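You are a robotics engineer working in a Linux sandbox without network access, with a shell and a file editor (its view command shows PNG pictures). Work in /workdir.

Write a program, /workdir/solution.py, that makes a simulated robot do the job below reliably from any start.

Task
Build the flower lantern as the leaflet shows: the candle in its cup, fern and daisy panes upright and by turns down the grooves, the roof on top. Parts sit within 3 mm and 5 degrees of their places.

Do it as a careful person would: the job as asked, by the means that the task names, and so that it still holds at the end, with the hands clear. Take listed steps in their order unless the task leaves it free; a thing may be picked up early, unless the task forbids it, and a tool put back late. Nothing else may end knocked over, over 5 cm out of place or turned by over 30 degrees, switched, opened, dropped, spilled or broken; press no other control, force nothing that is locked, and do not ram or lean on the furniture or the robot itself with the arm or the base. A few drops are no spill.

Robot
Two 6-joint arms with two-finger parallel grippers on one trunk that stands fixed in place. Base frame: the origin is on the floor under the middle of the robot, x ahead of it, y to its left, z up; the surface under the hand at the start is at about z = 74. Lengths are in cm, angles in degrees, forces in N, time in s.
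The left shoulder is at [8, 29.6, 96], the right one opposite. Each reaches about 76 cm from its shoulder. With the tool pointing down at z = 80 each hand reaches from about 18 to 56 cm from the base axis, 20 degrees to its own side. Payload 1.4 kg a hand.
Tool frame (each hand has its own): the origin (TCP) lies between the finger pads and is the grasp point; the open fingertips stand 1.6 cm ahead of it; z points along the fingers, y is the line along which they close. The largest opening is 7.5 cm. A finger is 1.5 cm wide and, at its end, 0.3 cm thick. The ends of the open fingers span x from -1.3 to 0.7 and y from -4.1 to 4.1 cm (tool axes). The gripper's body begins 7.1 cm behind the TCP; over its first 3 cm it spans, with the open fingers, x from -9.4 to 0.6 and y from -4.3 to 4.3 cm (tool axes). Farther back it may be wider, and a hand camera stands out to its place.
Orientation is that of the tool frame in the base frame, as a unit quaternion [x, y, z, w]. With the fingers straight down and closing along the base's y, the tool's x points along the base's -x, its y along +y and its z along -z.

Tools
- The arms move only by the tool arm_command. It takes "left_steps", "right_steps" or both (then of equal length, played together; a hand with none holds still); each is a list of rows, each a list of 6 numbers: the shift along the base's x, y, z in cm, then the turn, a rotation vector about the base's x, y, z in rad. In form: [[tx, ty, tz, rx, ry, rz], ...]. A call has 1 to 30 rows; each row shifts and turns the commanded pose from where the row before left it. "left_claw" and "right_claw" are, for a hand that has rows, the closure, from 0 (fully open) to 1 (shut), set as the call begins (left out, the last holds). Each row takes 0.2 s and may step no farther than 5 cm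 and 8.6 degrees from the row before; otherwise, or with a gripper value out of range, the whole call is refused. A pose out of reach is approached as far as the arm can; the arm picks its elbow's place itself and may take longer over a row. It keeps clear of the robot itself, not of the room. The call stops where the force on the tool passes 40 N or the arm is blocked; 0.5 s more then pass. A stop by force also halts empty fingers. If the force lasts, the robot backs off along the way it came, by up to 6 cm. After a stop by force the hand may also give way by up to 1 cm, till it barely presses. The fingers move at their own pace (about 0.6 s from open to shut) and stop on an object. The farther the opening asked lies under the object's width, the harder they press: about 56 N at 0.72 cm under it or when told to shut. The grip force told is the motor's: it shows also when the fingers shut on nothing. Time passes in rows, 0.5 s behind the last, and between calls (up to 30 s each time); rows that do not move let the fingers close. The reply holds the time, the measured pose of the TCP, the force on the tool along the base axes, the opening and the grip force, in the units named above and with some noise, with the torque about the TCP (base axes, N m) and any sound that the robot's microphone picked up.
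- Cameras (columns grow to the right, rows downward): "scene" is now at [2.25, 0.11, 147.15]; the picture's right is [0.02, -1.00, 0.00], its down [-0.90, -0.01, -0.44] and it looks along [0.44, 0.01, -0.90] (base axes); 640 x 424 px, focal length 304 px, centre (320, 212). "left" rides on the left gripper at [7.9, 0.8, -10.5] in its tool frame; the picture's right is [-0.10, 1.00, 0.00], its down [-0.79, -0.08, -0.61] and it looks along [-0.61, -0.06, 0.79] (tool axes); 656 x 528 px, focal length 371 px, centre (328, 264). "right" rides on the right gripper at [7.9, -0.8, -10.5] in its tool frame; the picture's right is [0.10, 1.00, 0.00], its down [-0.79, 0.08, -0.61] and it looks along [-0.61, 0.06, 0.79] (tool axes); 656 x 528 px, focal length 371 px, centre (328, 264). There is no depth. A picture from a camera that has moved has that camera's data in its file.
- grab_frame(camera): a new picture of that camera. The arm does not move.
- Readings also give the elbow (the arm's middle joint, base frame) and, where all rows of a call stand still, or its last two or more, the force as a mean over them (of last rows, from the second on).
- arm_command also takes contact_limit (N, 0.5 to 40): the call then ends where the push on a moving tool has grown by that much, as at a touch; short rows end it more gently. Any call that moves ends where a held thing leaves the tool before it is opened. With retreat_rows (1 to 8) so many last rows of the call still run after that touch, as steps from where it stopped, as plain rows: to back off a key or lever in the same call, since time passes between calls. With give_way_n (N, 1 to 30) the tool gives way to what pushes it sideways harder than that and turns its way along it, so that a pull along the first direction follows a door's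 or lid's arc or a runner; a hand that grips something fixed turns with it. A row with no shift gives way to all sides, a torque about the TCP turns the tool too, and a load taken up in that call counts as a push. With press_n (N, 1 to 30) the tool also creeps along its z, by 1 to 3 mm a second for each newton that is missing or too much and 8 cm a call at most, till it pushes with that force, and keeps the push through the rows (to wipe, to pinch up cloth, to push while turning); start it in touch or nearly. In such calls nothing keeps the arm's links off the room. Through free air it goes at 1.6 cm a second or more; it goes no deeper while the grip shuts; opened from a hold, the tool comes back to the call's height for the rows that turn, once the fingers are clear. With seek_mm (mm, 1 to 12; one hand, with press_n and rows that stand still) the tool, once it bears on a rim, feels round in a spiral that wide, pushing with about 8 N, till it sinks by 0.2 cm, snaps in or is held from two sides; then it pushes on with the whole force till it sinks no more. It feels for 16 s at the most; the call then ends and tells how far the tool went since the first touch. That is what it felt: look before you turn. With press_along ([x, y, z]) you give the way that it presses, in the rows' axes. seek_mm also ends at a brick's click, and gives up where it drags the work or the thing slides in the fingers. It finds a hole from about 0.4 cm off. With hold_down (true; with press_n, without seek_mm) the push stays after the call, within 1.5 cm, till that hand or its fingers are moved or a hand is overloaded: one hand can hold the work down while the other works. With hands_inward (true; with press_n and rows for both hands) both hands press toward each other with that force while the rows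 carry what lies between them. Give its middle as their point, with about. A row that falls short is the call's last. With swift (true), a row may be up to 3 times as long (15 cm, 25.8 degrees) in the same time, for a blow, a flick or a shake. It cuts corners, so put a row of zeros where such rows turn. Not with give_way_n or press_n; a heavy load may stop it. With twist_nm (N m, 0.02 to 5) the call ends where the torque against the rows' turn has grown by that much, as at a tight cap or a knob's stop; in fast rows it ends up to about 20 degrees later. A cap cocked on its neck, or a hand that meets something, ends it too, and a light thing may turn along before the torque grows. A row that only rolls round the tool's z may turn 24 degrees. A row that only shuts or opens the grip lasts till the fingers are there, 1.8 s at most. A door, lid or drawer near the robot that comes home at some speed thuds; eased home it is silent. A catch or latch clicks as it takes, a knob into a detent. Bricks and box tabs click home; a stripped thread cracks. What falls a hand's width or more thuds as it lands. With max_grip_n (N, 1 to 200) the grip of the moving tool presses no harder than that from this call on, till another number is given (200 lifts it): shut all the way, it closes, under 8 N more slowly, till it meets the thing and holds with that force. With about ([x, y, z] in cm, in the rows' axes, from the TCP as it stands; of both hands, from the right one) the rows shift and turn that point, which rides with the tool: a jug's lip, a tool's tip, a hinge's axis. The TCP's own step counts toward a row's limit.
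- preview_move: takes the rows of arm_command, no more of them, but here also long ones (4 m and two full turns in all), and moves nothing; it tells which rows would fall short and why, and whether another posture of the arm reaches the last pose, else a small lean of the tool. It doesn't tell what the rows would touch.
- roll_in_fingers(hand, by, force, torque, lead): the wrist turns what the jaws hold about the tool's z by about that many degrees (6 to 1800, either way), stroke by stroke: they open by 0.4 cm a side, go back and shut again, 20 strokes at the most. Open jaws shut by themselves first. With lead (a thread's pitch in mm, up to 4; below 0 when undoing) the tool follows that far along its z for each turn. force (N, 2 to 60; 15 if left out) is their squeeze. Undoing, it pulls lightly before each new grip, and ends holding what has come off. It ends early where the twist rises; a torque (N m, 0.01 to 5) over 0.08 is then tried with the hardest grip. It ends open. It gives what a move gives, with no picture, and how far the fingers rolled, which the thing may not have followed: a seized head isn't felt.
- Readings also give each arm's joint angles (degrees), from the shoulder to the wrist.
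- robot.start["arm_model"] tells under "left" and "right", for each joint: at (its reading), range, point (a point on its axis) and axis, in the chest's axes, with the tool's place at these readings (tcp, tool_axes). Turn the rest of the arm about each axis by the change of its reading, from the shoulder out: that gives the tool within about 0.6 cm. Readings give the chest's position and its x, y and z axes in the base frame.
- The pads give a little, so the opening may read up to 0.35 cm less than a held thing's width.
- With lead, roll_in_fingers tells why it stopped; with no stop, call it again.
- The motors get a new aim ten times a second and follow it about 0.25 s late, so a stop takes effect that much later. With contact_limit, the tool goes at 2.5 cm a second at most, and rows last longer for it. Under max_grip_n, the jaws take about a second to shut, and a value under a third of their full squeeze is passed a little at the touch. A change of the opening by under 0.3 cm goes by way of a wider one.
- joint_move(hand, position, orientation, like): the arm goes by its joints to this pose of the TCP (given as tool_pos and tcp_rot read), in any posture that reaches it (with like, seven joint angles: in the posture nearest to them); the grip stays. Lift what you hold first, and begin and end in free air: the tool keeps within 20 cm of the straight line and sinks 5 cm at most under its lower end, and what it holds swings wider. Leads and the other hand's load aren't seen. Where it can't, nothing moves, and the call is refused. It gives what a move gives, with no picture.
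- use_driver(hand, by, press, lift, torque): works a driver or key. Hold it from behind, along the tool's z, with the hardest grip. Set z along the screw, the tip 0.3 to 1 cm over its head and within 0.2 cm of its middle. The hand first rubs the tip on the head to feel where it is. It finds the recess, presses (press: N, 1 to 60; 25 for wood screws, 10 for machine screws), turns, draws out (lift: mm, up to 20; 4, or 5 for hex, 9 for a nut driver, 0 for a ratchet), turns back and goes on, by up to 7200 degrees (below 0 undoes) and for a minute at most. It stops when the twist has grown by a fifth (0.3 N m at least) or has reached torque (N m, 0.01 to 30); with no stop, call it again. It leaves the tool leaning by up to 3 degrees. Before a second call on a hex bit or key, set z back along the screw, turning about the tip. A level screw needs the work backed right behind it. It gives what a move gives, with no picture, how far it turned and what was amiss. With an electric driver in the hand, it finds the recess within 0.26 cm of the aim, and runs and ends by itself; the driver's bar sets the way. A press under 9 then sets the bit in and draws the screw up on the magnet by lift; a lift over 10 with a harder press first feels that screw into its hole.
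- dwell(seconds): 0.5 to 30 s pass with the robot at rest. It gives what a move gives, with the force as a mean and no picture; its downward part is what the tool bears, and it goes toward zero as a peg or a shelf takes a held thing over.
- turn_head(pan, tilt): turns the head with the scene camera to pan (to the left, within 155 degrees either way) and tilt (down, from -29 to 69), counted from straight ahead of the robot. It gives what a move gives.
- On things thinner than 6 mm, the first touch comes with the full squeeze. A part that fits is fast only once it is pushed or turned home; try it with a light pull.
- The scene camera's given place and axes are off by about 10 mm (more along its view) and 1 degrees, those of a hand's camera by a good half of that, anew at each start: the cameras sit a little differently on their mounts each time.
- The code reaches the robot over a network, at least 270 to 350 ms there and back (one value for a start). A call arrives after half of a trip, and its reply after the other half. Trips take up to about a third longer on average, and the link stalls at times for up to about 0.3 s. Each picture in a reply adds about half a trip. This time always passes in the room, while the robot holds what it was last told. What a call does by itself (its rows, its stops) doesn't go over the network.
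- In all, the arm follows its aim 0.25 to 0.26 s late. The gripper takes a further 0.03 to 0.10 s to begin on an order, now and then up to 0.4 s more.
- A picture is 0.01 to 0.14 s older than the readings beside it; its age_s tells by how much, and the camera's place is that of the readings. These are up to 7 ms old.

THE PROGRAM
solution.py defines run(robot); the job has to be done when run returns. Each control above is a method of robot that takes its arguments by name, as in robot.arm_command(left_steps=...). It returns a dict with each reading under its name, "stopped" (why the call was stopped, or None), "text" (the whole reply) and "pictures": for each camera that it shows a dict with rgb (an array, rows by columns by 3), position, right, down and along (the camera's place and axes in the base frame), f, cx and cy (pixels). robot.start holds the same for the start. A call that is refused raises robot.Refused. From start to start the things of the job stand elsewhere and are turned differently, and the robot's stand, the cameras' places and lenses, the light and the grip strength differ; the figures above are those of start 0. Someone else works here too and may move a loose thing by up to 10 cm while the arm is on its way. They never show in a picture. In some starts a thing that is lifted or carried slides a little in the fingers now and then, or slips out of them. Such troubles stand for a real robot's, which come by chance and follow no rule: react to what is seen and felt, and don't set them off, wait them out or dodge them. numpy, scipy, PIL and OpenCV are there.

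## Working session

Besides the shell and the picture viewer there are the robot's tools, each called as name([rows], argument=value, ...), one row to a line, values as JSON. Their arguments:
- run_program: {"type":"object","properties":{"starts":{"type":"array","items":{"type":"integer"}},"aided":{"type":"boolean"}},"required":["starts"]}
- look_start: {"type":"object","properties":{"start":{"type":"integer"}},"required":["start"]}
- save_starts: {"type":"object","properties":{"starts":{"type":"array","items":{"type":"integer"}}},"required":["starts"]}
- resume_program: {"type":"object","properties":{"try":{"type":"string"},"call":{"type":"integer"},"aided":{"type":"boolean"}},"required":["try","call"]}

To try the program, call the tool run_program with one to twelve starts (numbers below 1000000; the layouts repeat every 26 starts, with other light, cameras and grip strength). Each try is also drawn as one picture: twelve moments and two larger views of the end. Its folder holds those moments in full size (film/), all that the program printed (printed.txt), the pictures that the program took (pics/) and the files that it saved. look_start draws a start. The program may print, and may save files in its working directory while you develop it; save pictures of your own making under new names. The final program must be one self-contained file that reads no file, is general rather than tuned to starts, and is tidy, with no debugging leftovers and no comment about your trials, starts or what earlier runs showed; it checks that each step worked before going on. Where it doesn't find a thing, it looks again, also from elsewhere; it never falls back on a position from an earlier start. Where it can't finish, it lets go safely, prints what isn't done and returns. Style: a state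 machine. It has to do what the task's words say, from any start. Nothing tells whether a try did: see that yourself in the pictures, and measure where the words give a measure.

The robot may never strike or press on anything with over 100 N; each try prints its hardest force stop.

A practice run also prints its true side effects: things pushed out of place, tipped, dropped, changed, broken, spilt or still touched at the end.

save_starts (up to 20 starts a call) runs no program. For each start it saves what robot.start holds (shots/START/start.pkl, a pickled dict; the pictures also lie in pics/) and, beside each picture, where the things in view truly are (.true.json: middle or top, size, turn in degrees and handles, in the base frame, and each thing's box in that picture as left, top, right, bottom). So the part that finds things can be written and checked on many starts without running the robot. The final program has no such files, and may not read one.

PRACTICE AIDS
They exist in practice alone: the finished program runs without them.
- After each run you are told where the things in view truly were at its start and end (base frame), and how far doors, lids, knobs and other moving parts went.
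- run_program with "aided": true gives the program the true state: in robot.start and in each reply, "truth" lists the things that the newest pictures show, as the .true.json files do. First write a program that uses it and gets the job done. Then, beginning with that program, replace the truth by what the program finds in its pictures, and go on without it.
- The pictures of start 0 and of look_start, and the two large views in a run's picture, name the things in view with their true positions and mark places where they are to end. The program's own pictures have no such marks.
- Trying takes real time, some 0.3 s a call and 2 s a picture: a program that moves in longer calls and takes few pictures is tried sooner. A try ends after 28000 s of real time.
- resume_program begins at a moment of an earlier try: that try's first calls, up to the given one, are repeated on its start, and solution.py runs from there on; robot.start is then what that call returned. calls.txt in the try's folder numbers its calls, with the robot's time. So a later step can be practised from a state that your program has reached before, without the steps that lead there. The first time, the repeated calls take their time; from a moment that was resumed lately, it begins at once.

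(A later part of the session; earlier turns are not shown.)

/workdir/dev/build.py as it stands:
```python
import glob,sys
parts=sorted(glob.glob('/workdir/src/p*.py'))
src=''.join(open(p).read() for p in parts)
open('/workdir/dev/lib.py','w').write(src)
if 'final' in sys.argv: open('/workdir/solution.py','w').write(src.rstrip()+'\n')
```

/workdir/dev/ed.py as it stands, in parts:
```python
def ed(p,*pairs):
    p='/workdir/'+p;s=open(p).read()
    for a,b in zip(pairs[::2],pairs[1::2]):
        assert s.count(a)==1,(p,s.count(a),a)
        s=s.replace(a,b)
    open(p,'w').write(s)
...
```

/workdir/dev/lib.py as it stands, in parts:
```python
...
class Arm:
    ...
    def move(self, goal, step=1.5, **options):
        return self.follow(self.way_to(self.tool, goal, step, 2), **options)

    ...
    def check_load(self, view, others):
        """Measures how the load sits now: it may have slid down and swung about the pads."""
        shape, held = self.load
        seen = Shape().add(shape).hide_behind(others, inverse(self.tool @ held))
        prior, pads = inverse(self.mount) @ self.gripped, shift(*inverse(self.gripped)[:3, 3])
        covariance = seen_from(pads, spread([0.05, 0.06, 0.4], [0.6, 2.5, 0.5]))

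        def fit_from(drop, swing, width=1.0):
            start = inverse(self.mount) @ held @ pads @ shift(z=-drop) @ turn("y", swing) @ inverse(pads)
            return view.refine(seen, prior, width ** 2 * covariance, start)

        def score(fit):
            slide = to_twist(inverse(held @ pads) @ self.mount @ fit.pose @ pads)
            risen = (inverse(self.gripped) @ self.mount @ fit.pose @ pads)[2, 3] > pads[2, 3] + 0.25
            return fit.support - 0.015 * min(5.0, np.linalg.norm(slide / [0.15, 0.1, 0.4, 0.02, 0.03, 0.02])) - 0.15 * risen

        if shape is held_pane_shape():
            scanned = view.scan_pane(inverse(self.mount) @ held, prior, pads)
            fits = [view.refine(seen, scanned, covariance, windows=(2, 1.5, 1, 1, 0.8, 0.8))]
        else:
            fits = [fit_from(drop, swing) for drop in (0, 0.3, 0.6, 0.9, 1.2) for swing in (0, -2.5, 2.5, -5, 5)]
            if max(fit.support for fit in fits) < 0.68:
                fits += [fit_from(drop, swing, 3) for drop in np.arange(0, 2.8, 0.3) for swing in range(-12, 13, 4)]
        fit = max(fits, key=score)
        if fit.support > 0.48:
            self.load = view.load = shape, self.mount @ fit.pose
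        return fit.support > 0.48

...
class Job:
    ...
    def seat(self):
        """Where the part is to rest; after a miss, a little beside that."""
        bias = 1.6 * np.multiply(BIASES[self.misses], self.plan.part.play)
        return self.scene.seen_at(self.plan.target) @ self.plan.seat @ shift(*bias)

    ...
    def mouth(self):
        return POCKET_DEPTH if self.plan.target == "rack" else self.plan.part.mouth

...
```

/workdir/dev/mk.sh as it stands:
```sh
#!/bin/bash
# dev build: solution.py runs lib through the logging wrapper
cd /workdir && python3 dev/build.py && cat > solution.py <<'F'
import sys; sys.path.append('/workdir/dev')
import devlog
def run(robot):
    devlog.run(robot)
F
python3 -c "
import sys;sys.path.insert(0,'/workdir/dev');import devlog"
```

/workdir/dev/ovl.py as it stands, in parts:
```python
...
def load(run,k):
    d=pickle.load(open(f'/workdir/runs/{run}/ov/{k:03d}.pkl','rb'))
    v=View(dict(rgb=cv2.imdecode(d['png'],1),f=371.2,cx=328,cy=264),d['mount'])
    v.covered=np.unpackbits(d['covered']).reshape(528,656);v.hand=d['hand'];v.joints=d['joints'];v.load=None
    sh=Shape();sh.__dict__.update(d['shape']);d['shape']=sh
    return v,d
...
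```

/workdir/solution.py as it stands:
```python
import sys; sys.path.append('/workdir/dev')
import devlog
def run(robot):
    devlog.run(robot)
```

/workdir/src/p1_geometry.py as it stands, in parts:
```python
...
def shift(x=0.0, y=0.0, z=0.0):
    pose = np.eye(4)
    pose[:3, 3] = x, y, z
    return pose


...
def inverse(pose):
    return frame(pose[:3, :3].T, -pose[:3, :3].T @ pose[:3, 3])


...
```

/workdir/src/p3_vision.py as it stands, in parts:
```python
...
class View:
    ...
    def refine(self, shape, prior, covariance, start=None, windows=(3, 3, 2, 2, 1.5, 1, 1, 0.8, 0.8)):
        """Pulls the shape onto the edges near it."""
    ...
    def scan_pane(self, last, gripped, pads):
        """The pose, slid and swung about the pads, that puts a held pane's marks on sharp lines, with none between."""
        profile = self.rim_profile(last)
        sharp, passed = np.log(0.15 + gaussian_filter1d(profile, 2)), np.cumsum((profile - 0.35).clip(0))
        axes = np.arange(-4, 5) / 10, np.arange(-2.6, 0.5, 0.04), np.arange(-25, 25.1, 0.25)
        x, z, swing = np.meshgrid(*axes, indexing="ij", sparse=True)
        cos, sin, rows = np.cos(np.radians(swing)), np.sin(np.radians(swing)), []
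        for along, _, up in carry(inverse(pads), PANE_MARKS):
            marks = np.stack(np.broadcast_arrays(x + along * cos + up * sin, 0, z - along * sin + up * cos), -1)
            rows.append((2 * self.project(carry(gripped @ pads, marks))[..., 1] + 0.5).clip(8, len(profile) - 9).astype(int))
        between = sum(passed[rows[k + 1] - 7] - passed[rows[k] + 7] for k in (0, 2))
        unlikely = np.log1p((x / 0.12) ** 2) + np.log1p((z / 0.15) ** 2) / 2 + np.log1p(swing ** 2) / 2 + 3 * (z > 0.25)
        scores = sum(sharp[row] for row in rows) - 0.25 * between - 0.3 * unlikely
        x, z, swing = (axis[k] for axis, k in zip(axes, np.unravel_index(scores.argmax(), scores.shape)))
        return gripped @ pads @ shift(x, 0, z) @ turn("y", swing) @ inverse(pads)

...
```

```bash
cd /workdir && python3 - <<'E'
import sys;sys.path.insert(0,'dev')
from ed import ed
ed('src/p3_vision.py','(x / 0.12)','(x / 0.1)')
ed('src/p3_vision.py','scores = sum(sharp[row] for row in rows) - 0.25 * between - 0.3 * unlikely','scores = sum(weight * sharp[row] for weight, row in zip((1, 1, 1, 0.4, 1), rows)) - between / 4 - unlikely / 2')
ed('src/p4_arm.py','view.refine(seen, scanned, covariance, windows=(2, 1.5, 1, 1, 0.8, 0.8))','view.refine(seen, prior, covariance, scanned, (2, 1.5, 1, 1, 0.8, 0.8))')
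E
bash dev/mk.sh; cd dev && OMP_NUM_THREADS=1 python3 c8.py; awk '{ if (length($0)>125) print FILENAME": "FNR": "length($0) }' lib.py; cat hook_faults.py
```

```text
271 51.09121918678284
[[ 0.01 -0.01 -0.05  0.16]
 [ 0.01 -0.01 -0.05  0.14]]
[[0.08 0.05 0.13 0.5 ]
 [0.07 0.05 0.06 0.45]]
192 True [  0.08  -0.01 -19.91   0.17  -0.84   0.19]
205 True [  0.78   0.07 -17.65   0.13 -15.64  -0.  ]
207 True [  0.46   0.17 -17.13   0.17 -15.47   0.07]
219 True [  1.98   0.   -19.37   0.23 -15.45  -0.17]
242 True [  1.09   0.14 -17.94   0.06 -15.67  -0.03]
import os,types
S=int(os.getcwd().split('start')[-1].split('/')[0]) if 'start' in os.getcwd() else -1
print('HOOKED',S,os.getcwd())
done=set()
def once(k):
    if k in done: return False
    done.add(k);print('HOOK',k);return True
def patch(name,pre):
    f=getattr(job,name)
    def g():
        r=pre()
        return r or f()
    g.__name__=name;setattr(job,name,g)
def fake(name,dx,dy,yaw):
    P=job.belief.PARTS[name];job.belief.mean[P]+=[dx,dy,yaw]
def askew():
    if job.plan.part is lib.ROOF and once('askew'):
        a=job.plan.arm;a.move(lib.shift(0.3,0.45,0)@job.seat_pose(1.2),settle=True);a.move(lib.shift(0.3,0.45,0)@job.seat_pose(0.3),.25);job.let_go();return job.verify
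def drop(part,h,n=0):
    def pre():
        if job.plan.part is part and len(job.scene.seated)>=n and once('drop'+str(id(part))):
            a=job.plan.arm;a.move(lib.shift(z=h)@a.tool);w=a.opening;a.open_to(w+1.2);a.open_to(0)
    return pre
def moved(name,part,n,*d):
    def pre():
        if job.plan.part is part and len(job.scene.seated)>=n and once(f'moved{name}{n}'): fake(name,*d)
    return pre

def askew2(dx,dy,h):
    def pre():
        if job.plan.part is lib.ROOF and once('askew'):
            a=job.plan.arm;a.move(lib.shift(dx,dy,0)@job.seat_pose(1.2),settle=True);a.move(lib.shift(dx,dy,0)@job.seat_pose(h),.25);job.let_go();return job.verify
    return pre

def droproof(dist,h):
    def pre():
        if job.plan.part is lib.ROOF and once('droproof'):
            a=job.plan.arm;off=job.off_seat()[:2];off=off/np.linalg.norm(off)*dist
            a.move(job.seat()@lib.shift(*off,h)@lib.inverse(a.load[1]),settle=True);a.open_to(5);a.open_to(0)
    return pre
def skip():
    # leave out all but two panes
    sc=job.scene
    if len(sc.seated)==1 and once('skip'):
        f=[k for k in range(6) if sc.kinds[k]==lib.FERN];d=[k for k in range(6) if sc.kinds[k]!=lib.FERN]
        job._k=dict(zip(f[1:]+d[1:],(2,4,3,5)))
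    if len(sc.seated)==1 and len(done)<2: pass
D={105:(13,3),108:(10,3),109:(7,3),110:(4,3),116:(15,4),117:(11.5,3)}
patch('line_up',droproof(*D[S]))
```

```bash
cd /workdir && cat > dev/hook.py <<'E'
import os
S=int(os.getcwd().split('start')[-1].split('/')[0])
done=set()
def once(k):
    if k in done: return False
    done.add(k);print('HOOK',k);return True
f=job.line_up
def line_up():
    n=len(job.scene.seated)
    if job.plan.part is lib.PANE and job.plan.target=='base' and n in (1,4) and once(n):
        a=job.plan.arm;dx=(.7 if n==1 else -.7)*(1 if S%2 else -1)
        def at(x,h): return job.seat()@lib.shift(x,0,job.mouth()+h)@lib.inverse(a.load[1])
        a.move(at(dx,.8),settle=True);a.move(at(dx,-.7),.3);a.move(at(dx*2.5,-.8),.3);a.move(at(dx*2.5,1),.5)
        return job.withdraw
    return f()
job.line_up=line_up
E
bash dev/mk.sh
```

```text
(no output)
```

run_program(starts=[5203,49,5200,5206], aided=true)

```text
start 5203: the program ran to its end; ended at 706 s after 288 calls; force stops 0; side effects: none; picture: runs/038_start5203/film.png
truly, at the start (base frame, cm): lantern base middle [38.0, 8.6, 79.6], turned -90.0 degrees; battery candle middle [23.1, 11.4, 77.2], turned -86.0 degrees; fern pane middle [34.0, 37.1, 79.6], turned -110.0 degrees; daisy pane middle [31.5, 29.5, 79.6], turned -110.0 degrees; fern pane middle [37.3, 27.4, 79.6], turned -110.0 degrees; daisy pane middle [40.0, 34.9, 79.6], turned -110.0 degrees; fern pane middle [45.6, 32.8, 79.6], turned -110.0 degrees; daisy pane middle [42.8, 25.3, 79.6], turned -110.0 degrees; lantern roof middle [40.2, -15.1, 76.7], turned -97.0 degrees; pane stand middle [38.5, 31.2, 75.2], turned -110.0 degrees; letter k block middle [31.0, 51.0, 75.2], turned -85.0 degrees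; letter a block middle [38.0, 51.0, 75.2], turned -87.0 degrees; leaflet middle [59.7, 8.0, 87.3], turned -90.0 degrees; locking wedge middle [31.0, 57.5, 75.0], turned -90.0 degrees; letter s block middle [38.5, 57.5, 75.2], turned -95.0 degrees; daisy block middle [45.6, 55.5, 75.2], turned -88.0 degrees
truly, at the end (base frame, cm): lantern base middle [38.0, 8.6, 79.6], turned -90.0 degrees; battery candle middle [38.0, 8.6, 78.6], turned -149.0 degrees; fern pane middle [35.2, 3.6, 80.4], turned 151.0 degrees; daisy pane middle [40.9, 3.6, 80.4], turned -149.0 degrees; fern pane middle [43.7, 8.6, 80.4], turned 91.0 degrees; daisy pane middle [32.3, 8.5, 80.4], turned 91.0 degrees; fern pane middle [35.0, 13.5, 80.4], turned -149.0 degrees; daisy pane middle [40.9, 13.5, 80.4], turned 151.0 degrees; lantern roof middle [38.0, 8.5, 87.3], turned -89.0 degrees; letter a block middle [38.0, 51.0, 75.2], turned -87.0 degrees; corrugated card middle [19.4, -67.5, 75.4], turned -90.0 degrees; pane stand middle [38.4, 31.2, 75.2], turned -110.0 degrees; white blotter middle [27.6, -67.5, 75.3], turned -90.0 degrees; daisy block middle [45.6, 55.5, 75.2], turned -88.0 degrees; felt pad middle [35.8, -67.5, 75.4], turned -90.0 degrees; top board middle [44.0, -67.5, 75.8], turned -90.0 degrees
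The candle is not where it was.
The grip on the candle missed.
The lantern is built.
maxrss 322

start 49: the program ran to its end; ended at 778 s after 317 calls; force stops 0; side effects: none; picture: runs/038_start49/film.png
truly, at the start (base frame, cm): lantern base middle [45.8, -4.9, 79.6], turned -39.0 degrees; battery candle middle [49.4, -21.0, 77.2], turned 134.0 degrees; fern pane middle [27.3, 10.0, 79.6], turned -44.0 degrees; daisy pane middle [33.2, 4.6, 79.6], turned -44.0 degrees; fern pane middle [37.6, 9.0, 79.6], turned -44.0 degrees; daisy pane middle [31.8, 14.6, 79.6], turned -44.0 degrees; fern pane middle [35.9, 18.9, 79.6], turned -44.0 degrees; daisy pane middle [41.7, 13.3, 79.6], turned -44.0 degrees; lantern roof middle [63.3, -15.0, 76.7], turned -46.0 degrees; pane stand middle [34.6, 11.7, 75.2], turned -44.0 degrees; leaflet middle [64.1, 13.7, 87.3], turned -46.0 degrees
truly, at the end (base frame, cm): lantern base middle [43.1, -4.2, 79.6], turned -38.0 degrees; battery candle middle [43.2, -4.1, 78.6], turned 170.0 degrees; fern pane middle [48.7, -5.0, 80.4], turned -98.0 degrees; daisy pane middle [45.2, -9.5, 80.4], turned -158.0 degrees; fern pane middle [39.7, -8.7, 80.4], turned -38.0 degrees; daisy pane middle [37.5, -3.3, 80.4], turned -98.0 degrees; fern pane middle [41.0, 1.1, 80.4], turned 22.0 degrees; daisy pane middle [46.6, 0.4, 80.4], turned -38.0 degrees; lantern roof middle [43.2, -4.1, 87.3], turned -38.0 degrees; leaflet middle [19.6, 57.7, 87.3], turned -45.0 degrees; daisy block middle [21.3, 36.1, 75.2], turned -43.0 degrees; letter s block middle [14.9, 32.5, 75.2], turned -50.0 degrees; type chase middle [5.7, 43.8, 74.7], turned -45.0 degrees; letter a block middle [19.1, 27.6, 75.2], turned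 -42.0 degrees; letter k block middle [14.1, 22.6, 75.2], turned -40.0 degrees
The roof is not where it was.
The base is not where it was.
The lantern is built.
maxrss 330

start 5200: the program ran to its end; ended at 618 s after 260 calls; force stops 0; side effects: none; picture: runs/038_start5200/film.png
truly, at the start (base frame, cm): lantern base middle [39.4, -1.7, 79.6], turned -88.0 degrees; battery candle middle [26.2, -2.6, 77.2], turned -22.0 degrees; fern pane middle [33.8, 25.2, 79.6], turned -95.0 degrees; daisy pane middle [33.3, 17.2, 79.6], turned -95.0 degrees; fern pane middle [39.5, 16.7, 79.6], turned -95.0 degrees; daisy pane middle [40.2, 24.6, 79.6], turned -95.0 degrees; fern pane middle [46.1, 24.1, 79.6], turned -95.0 degrees; daisy pane middle [45.4, 16.1, 79.6], turned -95.0 degrees; lantern roof middle [37.4, -25.1, 76.7], turned -75.0 degrees; pane stand middle [39.7, 20.7, 75.2], turned -95.0 degrees; letter k block middle [31.0, 41.0, 75.2], turned -85.0 degrees; letter a block middle [38.0, 41.0, 75.2], turned -87.0 degrees; locking wedge middle [31.0, 47.5, 75.0], turned -90.0 degrees; letter s block middle [38.5, 47.5, 75.2], turned -95.0 degrees; leaflet middle [59.0, -0.9, 87.3], turned -90.0 degrees; daisy block middle [45.6, 45.5, 75.2], turned -88.0 degrees
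truly, at the end (base frame, cm): lantern base middle [39.4, -1.7, 79.6], turned -88.0 degrees; battery candle middle [39.4, -1.8, 78.6], turned 9.0 degrees; fern pane middle [36.5, 3.1, 80.4], turned 32.0 degrees; fern pane middle [45.2, -1.6, 80.4], turned -88.0 degrees; daisy pane middle [33.7, -2.0, 80.4], turned -88.0 degrees; fern pane middle [36.7, -6.8, 80.4], turned -28.0 degrees; daisy pane middle [42.1, 3.3, 80.4], turned -28.0 degrees; lantern roof middle [39.4, -1.8, 87.3], turned -28.0 degrees; locking wedge middle [31.0, 47.5, 75.0], turned -90.0 degrees; letter k block middle [31.0, 41.0, 75.2], turned -85.0 degrees; letter a block middle [38.0, 41.0, 75.2], turned -87.0 degrees; letter s block middle [38.5, 47.5, 75.2], turned -95.0 degrees; daisy block middle [45.6, 45.5, 75.2], turned -88.0 degrees; type chase middle [40.0, 62.0, 74.7], turned -90.0 degrees; pane stand middle [39.6, 20.6, 75.2], turned -95.0 degrees; corrugated card middle [19.4, -77.5, 75.4], turned -90.0 degrees
The lantern is built.
maxrss 318

start 5206: the program ran to its end; ended at 676 s after 263 calls; force stops 0; side effects: none; picture: runs/038_start5206/film.png
truly, at the start (base frame, cm): lantern base middle [38.6, 7.8, 79.6], turned -112.0 degrees; battery candle middle [30.6, -15.4, 77.2], turned -125.0 degrees; fern pane middle [36.5, 34.6, 79.6], turned -83.0 degrees; daisy pane middle [37.8, 26.7, 79.6], turned -83.0 degrees; fern pane middle [44.0, 27.5, 79.6], turned -83.0 degrees; daisy pane middle [43.0, 35.4, 79.6], turned -83.0 degrees; fern pane middle [48.8, 36.2, 79.6], turned -83.0 degrees; daisy pane middle [49.9, 28.2, 79.6], turned -83.0 degrees; lantern roof middle [43.4, -17.0, 76.7], turned -89.0 degrees; pane stand middle [43.3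, 31.4, 75.2], turned -83.0 degrees; letter k block middle [36.0, 51.0, 75.2], turned -85.0 degrees; letter a block middle [43.0, 51.0, 75.2], turned -87.0 degrees; locking wedge middle [36.0, 57.5, 75.0], turned -90.0 degrees; letter s block middle [43.5, 57.5, 75.2], turned -95.0 degrees; leaflet middle [64.1, 6.5, 87.3], turned -90.0 degrees; daisy block middle [50.6, 55.5, 75.2], turned -88.0 degrees
truly, at the end (base frame, cm): lantern base middle [38.6, 7.8, 79.6], turned -112.0 degrees; battery candle middle [38.7, 7.9, 78.6], turned -83.0 degrees; fern pane middle [43.0, 11.4, 80.4], turned 128.0 degrees; daisy pane middle [37.8, 13.5, 80.4], turned 8.0 degrees; fern pane middle [33.3, 10.0, 80.4], turned -111.0 degrees; daisy pane middle [34.0, 4.4, 80.4], turned 128.0 degrees; fern pane middle [39.3, 2.2, 80.4], turned -172.0 degrees; daisy pane middle [43.9, 5.7, 80.4], turned -112.0 degrees; lantern roof middle [38.7, 7.9, 87.3], turned -52.0 degrees; letter k block middle [36.0, 51.0, 75.2], turned -85.0 degrees; locking wedge middle [36.0, 57.5, 75.0], turned -90.0 degrees; corrugated card middle [24.4, -67.5, 75.4], turned -90.0 degrees; letter a block middle [43.0, 51.0, 75.2], turned -87.0 degrees; white blotter middle [32.6, -67.5, 75.3], turned -90.0 degrees; letter s block middle [43.5, 57.5, 75.2], turned -95.0 degrees; pane stand middle [43.3, 31.4, 75.2], turned -83.0 degrees
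The lantern is built.
maxrss 344
```

```bash
cd /workdir && mv dev/hook.py dev/hook_bump.py && python3 dev/sumry.py 038_ && for r in runs/038_*; do echo $r; grep -A16 "^HOOK" $r/log.txt | grep check_load; done; grep -n -B14 -A3 "is not where it was\|missed" runs/038_start5203/log.txt | cut -c1-130 | head -70
```

```text
038_start49 t771 real1187 S cr23:...L bl15:T rr20:w...L rl20:...L rl10:...L rr5:w...L rl10:...L rl20:...L rr30:S rr35:S...L
      99:HOOK 1
      202:slide pane s0.86 x-0.6 z-4.5 r0.3
      248:HOOK 4
      381:APPROACH lantern roof [66.4, -23.5, 76.7] y-45.0 t0
      384:The roof is not where it was.
      403:slide roof s0.57 x-0.1 z0.0 r0.1
      406:The base is not where it was.
      408:SURVEY lantern roof [34.5, -10.2, 99.1] y-26.0 t17
      410:SURVEY lantern roof [28.2, -18.1, 101.5] y-56.0 t20
      412:SURVEY lantern roof [29.6, -27.7, 102.0] y13.0 t19
      414:SURVEY lantern roof [20.6, -45.6, 103.6] y-106.0 t22
      419:slide roof s0.56 x-0.1 z0.2 r-0.1
038_start5200 t611 real923 S cl23:...L rl15:w...L rl25:...L rl5:...L rl10:w...L rl5:...L rr25:...L rr10:...L
      81:HOOK 1
      226:HOOK 4
      317:slide pane s0.65 x0.3 z0.9 r-0.4
038_start5203 t699 real1021 S cr23:S cr23:R cr20:...L rl5:w...L rl5:...L rl5:...L rl5:w...L rl5:...L rl5:...L rr20:...L
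      27:APPROACH battery candle [27.8, 6.8, 77.2] y-89.0 t0
      30:The candle is not where it was.
      48:The grip on the candle missed.
      66:GRASP battery candle [27.6, 6.6, 77.2] y-89.0 t0
      119:HOOK 1
      167:slide pane s0.84 x-0.2 z-7.0 r0.2
      250:slide pane s0.84 x2.5 z-3.3 r-1.5
      253:HOOK 4
038_start5206 t668 real1005 S cl23:...w...L rl5:w...L rl5:...L rl5:...L rl5:w...L rl5:...L rl5:...L rr20:...L
      90:HOOK 1
      138:slide pane s0.70 x0.2 z-2.1 r-0.1
      175:slide pane s0.70 x1.2 z-8.4 r0.1
      219:HOOK 4
runs/038_start49
  [44] check_load r  s0.69 t0.00 n133 -0.2 -0.1 0.6 -0.0 -0.3 0.1
  [78] check_load r  s0.80 t0.00 n125 -0.0 0.1 0.0 0.1 -0.0 -0.1
runs/038_start5200
  [42] check_load l  s0.80 t0.00 n131 0.0 0.0 -0.0 0.0 0.0 -0.0
  [73] check_load l  s0.77 t0.00 n128 -0.1 0.0 -0.1 0.1 0.6 -0.0
runs/038_start5203
  [53] check_load l  s0.83 t0.00 n139 0.1 0.0 -0.0 0.0 -0.0 -0.1
  [86] check_load l  s0.82 t0.00 n129 0.0 -0.0 -0.1 -0.0 0.0 -0.1
runs/038_start5206
  [40] check_load l  s0.71 t0.00 n126 -0.1 0.3 0.1 -0.1 0.0 0.8
  [70] check_load l  s0.69 t0.00 n125 0.0 0.0 -0.0 0.0 0.0 0.0
17-  [13] track r candle s0.85 t0.85 n57 -0.2 0.7 1.8 0.1 0.1 -0.0
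18-  [14] track l base s0.83 t0.97 n427 -2.7 1.2 -1.8 0.4 0.2 0.0
19-  [15] track l rack s0.89 t0.86 n210 1.8 0.1 0.3 -0.2 -0.2 -0.1
20-  [16] track l base s0.83 t0.97 n661 -0.6 -5.9 0.8 -0.5 -0.2 -0.1
21-  [17] track l roof s0.92 t0.94 n136 -2.6 -1.6 2.9 -0.3 0.2 -0.1
22-  [18] track l base s0.84 t0.95 n609 0.7 -0.1 1.0 -0.2 -0.2 0.1
23-  [19] track l rack s0.85 t0.86 n123 -0.2 -0.9 0.1 -0.2 0.0 -0.0
24-  [20] track l roof s0.87 t0.99 n209 0.2 0.4 1.5 0.0 0.1 0.0
25-CHOOSE call 20 t66 real107
26-PLAN candle right key candle groove None tilt 23 margin 6.0
27-APPROACH call 20 t66 real108
28-    TRUE battery candle [27.8, 6.8, 77.2] y-89.0 t0
29-  [21] track r candle s0.04 t0.21 n57 -2.6 -0.6 0.2 -0.0 0.1 -0.1
30-  [22] track r candle s0.01 t0.36 n57 2.1 6.2 0.2 0.0 -0.0 0.0
31:The candle is not where it was.
32-SURVEY call 25 t86 real132
33-  [23] track r base s0.84 t0.92 n576 -2.2 4.1 1.5 0.3 0.3 0.1
34-  [24] track r rack s0.78 t0.87 n178 1.0 0.5 2.8 -0.0 -0.3 0.0
35-  [25] search r candle s0.84 t0.88 n58 0.0 0.0 0.0 0.0 0.0 0.0
36-CHOOSE call 27 t91 real140
37-PLAN candle right key candle groove None tilt 23 margin 6.0
38-APPROACH call 27 t91 real141
39-  [26] track r candle s0.86 t0.93 n35 -5.6 -0.1 -0.6 -0.2 0.3 -0.1
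40-    move True True [-2.7 -1.8 -0.9 -0.2  0.4  0.3] sag [ 2.8  1.5  2.8  0.5 -0.4 -0.3]
41-  [27] track r candle s0.94 t0.94 n20 -1.3 0.2 0.6 -0.1 0.1 -0.0
42-GRASP call 32 t107 real161
43-    move True True [ 4.5  0.2  2.5  0.3 -1.1  0.1] sag [-1.   1.4  0.8  0.3  0.6 -0.4]
44-  [28] track r candle s0.82 t1.00 n33 -1.1 0.9 -0.3 -0.0 0.1 0.0
45-    move True True [ 4.2  1.4  3.1  0.2 -0.9 -0.4] sag [-4.6  0.3 -1.7  0.1  1.3 -0.1]
46-  [29] track r candle s0.83 t1.00 n30 -2.5 1.3 -0.1 -0.0 0.1 0.0
47-    move True True [ 5.2 -0.4  2.8  0.2 -0.9 -0.1] sag [-9.   0.6 -4.  -0.   2.1 -0. ]
48-  [30] track r candle s0.83 t0.93 n28 -1.5 0.7 0.1 -0.1 0.1 0.0
49:The grip on the candle missed.
50-REVIEW call 41 t126 real187
51-  [31] track r base s0.87 t0.92 n429 0.1 1.6 -0.7 0.0 0.1 -0.1
52-  [32] track r rack s0.81 t0.87 n218 -0.2 -0.6 1.2 -0.0 -0.1 -0.0
```

```bash
cd /workdir && ls dev/hook.py 2>&1; python3 dev/build.py final && python3 -m py_compile solution.py && cp solution.py dev/final_v2.py && md5sum solution.py && python3 -c "print([(s,s%26) for s in (7807,7809,7810,7811,7812,7813)])"
```

```text
ls: cannot access 'dev/hook.py': No such file or directory
5ddc2fe3b04102f25a692703c6fa5f30  solution.py
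[(7807, 7), (7809, 9), (7810, 10), (7811, 11), (7812, 12), (7813, 13)]
```

run_program(starts=[7807,7809,7810,7811,7812,7813])

```text
start 7807: the program ran to its end; ended at 673 s after 271 calls; force stops 0; side effects: none; picture: runs/039_start7807/film.png
truly, at the start (base frame, cm): lantern base middle [44.1, -3.5, 79.6], turned -84.0 degrees; battery candle middle [31.8, -17.5, 77.2], turned -7.0 degrees; fern pane middle [33.0, 22.1, 79.6], turned -61.0 degrees; daisy pane middle [37.1, 15.2, 79.6], turned -61.0 degrees; fern pane middle [42.5, 18.2, 79.6], turned -61.0 degrees; daisy pane middle [38.6, 25.2, 79.6], turned -61.0 degrees; fern pane middle [43.8, 28.0, 79.6], turned -61.0 degrees; daisy pane middle [47.7, 21.0, 79.6], turned -61.0 degrees; lantern roof middle [43.8, -24.8, 76.7], turned -92.0 degrees; locking wedge middle [36.0, 47.5, 75.0], turned -90.0 degrees; letter k block middle [36.0, 41.0, 75.2], turned -85.0 degrees; letter s block middle [43.5, 47.5, 75.2], turned -95.0 degrees; letter a block middle [43.0, 41.0, 75.2], turned -87.0 degrees; type chase middle [45.0, 62.0, 74.7], turned -90.0 degrees; daisy block middle [50.6, 45.5, 75.2], turned -88.0 degrees; pane stand middle [40.4, 21.6, 75.2], turned -61.0 degrees
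truly, at the end (base frame, cm): lantern base middle [35.8, 3.2, 79.6], turned -94.0 degrees; battery candle middle [35.8, 3.0, 78.6], turned -12.0 degrees; fern pane middle [33.2, 8.3, 80.4], turned 26.0 degrees; daisy pane middle [38.3, -2.0, 80.4], turned 26.0 degrees; fern pane middle [41.4, 2.7, 80.4], turned -94.0 degrees; daisy pane middle [30.0, 3.6, 80.4], turned -94.0 degrees; fern pane middle [32.5, -1.6, 80.4], turned -34.0 degrees; daisy pane middle [38.9, 7.9, 80.4], turned -34.0 degrees; lantern roof middle [35.8, 3.2, 87.3], turned -94.0 degrees; locking wedge middle [36.0, 47.5, 75.0], turned -90.0 degrees; letter k block middle [36.0, 41.0, 75.2], turned -85.0 degrees; letter a block middle [43.0, 41.0, 75.2], turned -87.0 degrees; letter s block middle [43.5, 47.5, 75.2], turned -95.0 degrees; type chase middle [45.0, 62.0, 74.7], turned -90.0 degrees; daisy block middle [50.6, 45.5, 75.2], turned -88.0 degrees; corrugated card middle [24.4, -77.5, 75.4], turned -90.0 degrees
The lantern is built.

start 7809: the program ran to its end; ended at 679 s after 260 calls; force stops 0; side effects: none; picture: runs/039_start7809/film.png
truly, at the start (base frame, cm): lantern base middle [38.9, -6.7, 79.6], turned -97.0 degrees; battery candle middle [25.5, -19.9, 77.2], turned 119.0 degrees; fern pane middle [33.3, 20.9, 79.6], turned -84.0 degrees; daisy pane middle [34.4, 13.0, 79.6], turned -84.0 degrees; fern pane middle [40.5, 13.6, 79.6], turned -84.0 degrees; daisy pane middle [39.7, 21.6, 79.6], turned -84.0 degrees; fern pane middle [45.6, 22.1, 79.6], turned -84.0 degrees; daisy pane middle [46.4, 14.2, 79.6], turned -84.0 degrees; lantern roof middle [40.5, -27.5, 76.7], turned -90.0 degrees; locking wedge middle [31.0, 42.5, 75.0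], turned -90.0 degrees; letter k block middle [31.0, 36.0, 75.2], turned -85.0 degrees; letter s block middle [38.5, 42.5, 75.2], turned -95.0 degrees; letter a block middle [38.0, 36.0, 75.2], turned -87.0 degrees; type chase middle [40.0, 57.0, 74.7], turned -90.0 degrees; daisy block middle [45.6, 40.5, 75.2], turned -88.0 degrees; leaflet middle [59.7, -7.0, 87.3], turned -90.0 degrees
truly, at the end (base frame, cm): lantern base middle [34.4, -4.5, 79.6], turned -96.0 degrees; battery candle middle [34.4, -4.6, 78.6], turned 123.0 degrees; fern pane middle [32.2, 0.7, 80.4], turned 24.0 degrees; daisy pane middle [36.6, -9.8, 80.4], turned -157.0 degrees; fern pane middle [40.1, -5.1, 80.4], turned -96.0 degrees; daisy pane middle [28.7, -3.9, 80.4], turned -96.0 degrees; fern pane middle [30.9, -9.1, 80.4], turned -36.0 degrees; daisy pane middle [37.8, 0.0, 80.4], turned -36.0 degrees; lantern roof middle [34.3, -4.6, 87.3], turned -96.0 degrees; locking wedge middle [31.0, 42.5, 75.0], turned -90.0 degrees; letter k block middle [31.0, 36.0, 75.2], turned -85.0 degrees; letter s block middle [38.5, 42.5, 75.2], turned -95.0 degrees; letter a block middle [38.0, 36.0, 75.2], turned -87.0 degrees; type chase middle [40.0, 57.0, 74.7], turned -90.0 degrees; daisy block middle [45.6, 40.5, 75.2], turned -88.0 degrees; pane stand middle [39.8, 17.5, 75.2], turned -84.0 degrees
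The lantern is built.

start 7810: the program ran to its end; ended at 686 s after 280 calls; force stops 0; side effects: none; picture: runs/039_start7810/film.png
truly, at the start (base frame, cm): lantern base middle [47.3, 6.4, 79.6], turned -91.0 degrees; battery candle middle [35.0, -4.1, 77.2], turned 14.0 degrees; fern pane middle [34.5, 34.6, 79.6], turned -93.0 degrees; daisy pane middle [34.4, 26.6, 79.6], turned -93.0 degrees; fern pane middle [40.6, 26.3, 79.6], turned -93.0 degrees; daisy pane middle [41.0, 34.3, 79.6], turned -93.0 degrees; fern pane middle [46.9, 34.0, 79.6], turned -93.0 degrees; daisy pane middle [46.5, 26.0, 79.6], turned -93.0 degrees; lantern roof middle [47.9, -14.1, 76.7], turned -87.0 degrees; letter k block middle [41.0, 51.0, 75.2], turned -85.0 degrees; locking wedge middle [41.0, 57.5, 75.0], turned -90.0 degrees; letter a block middle [48.0, 51.0, 75.2], turned -87.0 degrees; letter s block middle [48.5, 57.5, 75.2], turned -95.0 degrees; pane stand middle [40.7, 30.3, 75.2], turned -93.0 degrees; daisy block middle [55.6, 55.5, 75.2], turned -88.0 degrees; type chase middle [50.0, 72.0, 74.7], turned -90.0 degrees
truly, at the end (base frame, cm): lantern base middle [40.5, 6.8, 79.6], turned -90.0 degrees; battery candle middle [40.6, 6.8, 78.6], turned 2.0 degrees; fern pane middle [34.8, 6.8, 80.4], turned 90.0 degrees; daisy pane middle [37.7, 1.8, 80.4], turned -30.0 degrees; fern pane middle [43.4, 11.8, 80.4], turned -30.0 degrees; daisy pane middle [37.6, 11.7, 80.4], turned -150.0 degrees; fern pane middle [43.3, 1.9, 80.4], turned -149.0 degrees; daisy pane middle [46.2, 6.9, 80.4], turned -90.0 degrees; lantern roof middle [40.5, 6.8, 87.3], turned -90.0 degrees; corrugated card middle [29.4, -67.5, 75.4],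 turned -90.0 degrees; pane stand middle [40.1, 30.4, 75.2], turned -92.0 degrees; letter a block middle [48.0, 51.0, 75.2], turned -87.0 degrees; white blotter middle [37.6, -67.5, 75.3], turned -90.0 degrees; letter s block middle [48.5, 57.5, 75.2], turned -95.0 degrees; felt pad middle [45.8, -67.5, 75.4], turned -90.0 degrees
The lantern is built.

start 7811: the program ran to its end; ended at 579 s after 230 calls; force stops 0; side effects: none; picture: runs/039_start7811/film.png
truly, at the start (base frame, cm): lantern base middle [34.9, 8.9, 79.6], turned -93.0 degrees; battery candle middle [22.5, 7.0, 77.2], turned 109.0 degrees; fern pane middle [21.3, 30.1, 79.6], turned -51.0 degrees; daisy pane middle [26.5, 24.0, 79.6], turned -51.0 degrees; fern pane middle [31.3, 27.9, 79.6], turned -51.0 degrees; daisy pane middle [26.3, 34.1, 79.6], turned -51.0 degrees; fern pane middle [31.0, 37.8, 79.6], turned -51.0 degrees; daisy pane middle [36.0, 31.6, 79.6], turned -51.0 degrees; lantern roof middle [26.1, -13.4, 76.7], turned -100.0 degrees; pane stand middle [28.7, 30.9, 75.2], turned -51.0 degrees; letter a block middle [33.0, 51.0, 75.2], turned -87.0 degrees; letter s block middle [33.5, 57.5, 75.2], turned -95.0 degrees; daisy block middle [40.6, 55.5, 75.2], turned -88.0 degrees; leaflet middle [54.9, 7.1, 87.3], turned -89.0 degrees; type chase middle [35.0, 72.0, 74.7], turned -90.0 degrees; leaflet middle [54.7, 72.0, 87.3], turned -90.0 degrees
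truly, at the end (base frame, cm): lantern base middle [34.9, 8.9, 79.6], turned -93.0 degrees; fern pane middle [38.0, 13.8, 80.4], turned -33.0 degrees; daisy pane middle [32.3, 14.1, 80.4], turned 27.0 degrees; fern pane middle [29.2, 9.4, 80.4], turned -93.0 degrees; lantern roof middle [34.9, 9.0, 87.3], turned -34.0 degrees; pane stand middle [28.7, 30.9, 75.2], turned -51.0 degrees; white blotter middle [22.6, -67.5, 75.3], turned -90.0 degrees; corrugated card middle [14.4, -67.5, 75.4], turned -90.0 degrees; felt pad middle [30.8, -67.5, 75.4], turned -90.0 degrees; top board middle [39.0, -67.5, 75.8], turned -90.0 degrees
The lantern is built.

start 7812: the program ran to its end; ended at 621 s after 261 calls; force stops 0; side effects: none; picture: runs/039_start7812/film.png
truly, at the start (base frame, cm): lantern base middle [38.9, -4.8, 79.6], turned -104.0 degrees; battery candle middle [24.9, -12.0, 77.2], turned -134.0 degrees; fern pane middle [28.7, 26.3, 79.6], turned -94.0 degrees; daisy pane middle [28.4, 18.3, 79.6], turned -94.0 degrees; fern pane middle [34.6, 17.9, 79.6], turned -94.0 degrees; daisy pane middle [35.1, 25.9, 79.6], turned -94.0 degrees; fern pane middle [41.0, 25.5, 79.6], turned -94.0 degrees; daisy pane middle [40.5, 17.5, 79.6], turned -94.0 degrees; lantern roof middle [36.4, -25.7, 76.7], turned -89.0 degrees; pane stand middle [34.7, 21.9, 75.2], turned -94.0 degrees; letter k block middle [31.0, 41.0, 75.2], turned -85.0 degrees; letter a block middle [38.0, 41.0, 75.2], turned -87.0 degrees; leaflet middle [59.7, -2.0, 87.3], turned -90.0 degrees; locking wedge middle [31.0, 47.5, 75.0], turned -90.0 degrees; letter s block middle [38.5, 47.5, 75.2], turned -95.0 degrees; daisy block middle [45.6, 45.5, 75.2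], turned -88.0 degrees
truly, at the end (base frame, cm): lantern base middle [38.9, -4.8, 79.6], turned -104.0 degrees; battery candle middle [39.0, -4.7, 78.6], turned -166.0 degrees; fern pane middle [33.4, -3.3, 80.4], turned -104.0 degrees; fern pane middle [40.4, -10.3, 80.4], turned -165.0 degrees; daisy pane middle [37.4, 0.8, 80.4], turned 16.0 degrees; fern pane middle [42.9, -0.6, 80.4], turned -45.0 degrees; daisy pane middle [35.0, -8.9, 80.4], turned -44.0 degrees; lantern roof middle [39.0, -4.8, 87.3], turned -104.0 degrees; pane stand middle [34.7, 21.9, 75.2], turned -93.0 degrees; corrugated card middle [19.4, -77.5, 75.4], turned -90.0 degrees; white blotter middle [27.6, -77.5, 75.3], turned -90.0 degrees
The lantern is built.

start 7813: the program ran to its end; ended at 742 s after 295 calls; force stops 0; side effects: none; picture: runs/039_start7813/film.png
truly, at the start (base frame, cm): lantern base middle [48.1, -3.3, 79.6], turned -92.0 degrees; battery candle middle [34.4, -0.9, 77.2], turned -10.0 degrees; fern pane middle [36.0, 22.1, 79.6], turned -86.0 degrees; daisy pane middle [36.9, 14.1, 79.6], turned -86.0 degrees; fern pane middle [43.1, 14.6, 79.6], turned -86.0 degrees; daisy pane middle [42.5, 22.6, 79.6], turned -86.0 degrees; fern pane middle [48.4, 23.0, 79.6], turned -86.0 degrees; daisy pane middle [49.0, 15.0, 79.6], turned -86.0 degrees; lantern roof middle [45.7, -25.2, 76.7], turned -93.0 degrees; locking wedge middle [41.0, 47.5, 75.0], turned -90.0 degrees; letter k block middle [41.0, 41.0, 75.2], turned -85.0 degrees; letter s block middle [48.5, 47.5, 75.2], turned -95.0 degrees; letter a block middle [48.0, 41.0, 75.2], turned -87.0 degrees; type chase middle [50.0, 62.0, 74.7], turned -90.0 degrees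; pane stand middle [42.6, 18.6, 75.2], turned -86.0 degrees; daisy block middle [55.6, 45.5, 75.2], turned -88.0 degrees
truly, at the end (base frame, cm): lantern base middle [38.9, -0.6, 79.6], turned -80.0 degrees; battery candle middle [38.9, -0.5, 78.6], turned 13.0 degrees; fern pane middle [35.2, 3.8, 80.4], turned 40.0 degrees; daisy pane middle [42.5, -5.1, 80.4], turned -140.0 degrees; fern pane middle [44.5, 0.3, 80.4], turned -80.0 degrees; daisy pane middle [33.2, -1.6, 80.4], turned -80.0 degrees; fern pane middle [36.9, -6.0, 80.4], turned -20.0 degrees; daisy pane middle [40.8, 4.8, 80.4], turned -20.0 degrees; lantern roof middle [38.8, -0.6, 87.3], turned -80.0 degrees; letter a block middle [48.0, 41.0, 75.2], turned -87.0 degrees; letter s block middle [48.5, 47.5, 75.2], turned -95.0 degrees; corrugated card middle [29.4, -77.5, 75.4], turned -90.0 degrees
The lantern is built.
```

```bash
cd /workdir && md5sum solution.py && cat > dev/endv.py <<'E'
import sys,glob,cv2,numpy as np
rows=[]
for r in sys.argv[1:]:
    r=glob.glob(f'/workdir/runs/{r}')[0];P=sorted(p for p in glob.glob(r+'/pics/*.png'))
    ims=[cv2.resize(cv2.imread(p),(492,396)) for p in (P[-7],P[-2],P[-1])]
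    cv2.putText(ims[0],r.split('/')[-1],(5,20),0,.7,(0,255,255),2);rows.append(np.hstack(ims))
cv2.imwrite('/workdir/dev/v.png',np.vstack(rows))
E
python3 dev/endv.py 039_start7811 039_start7812
```

```text
5ddc2fe3b04102f25a692703c6fa5f30  solution.py
```

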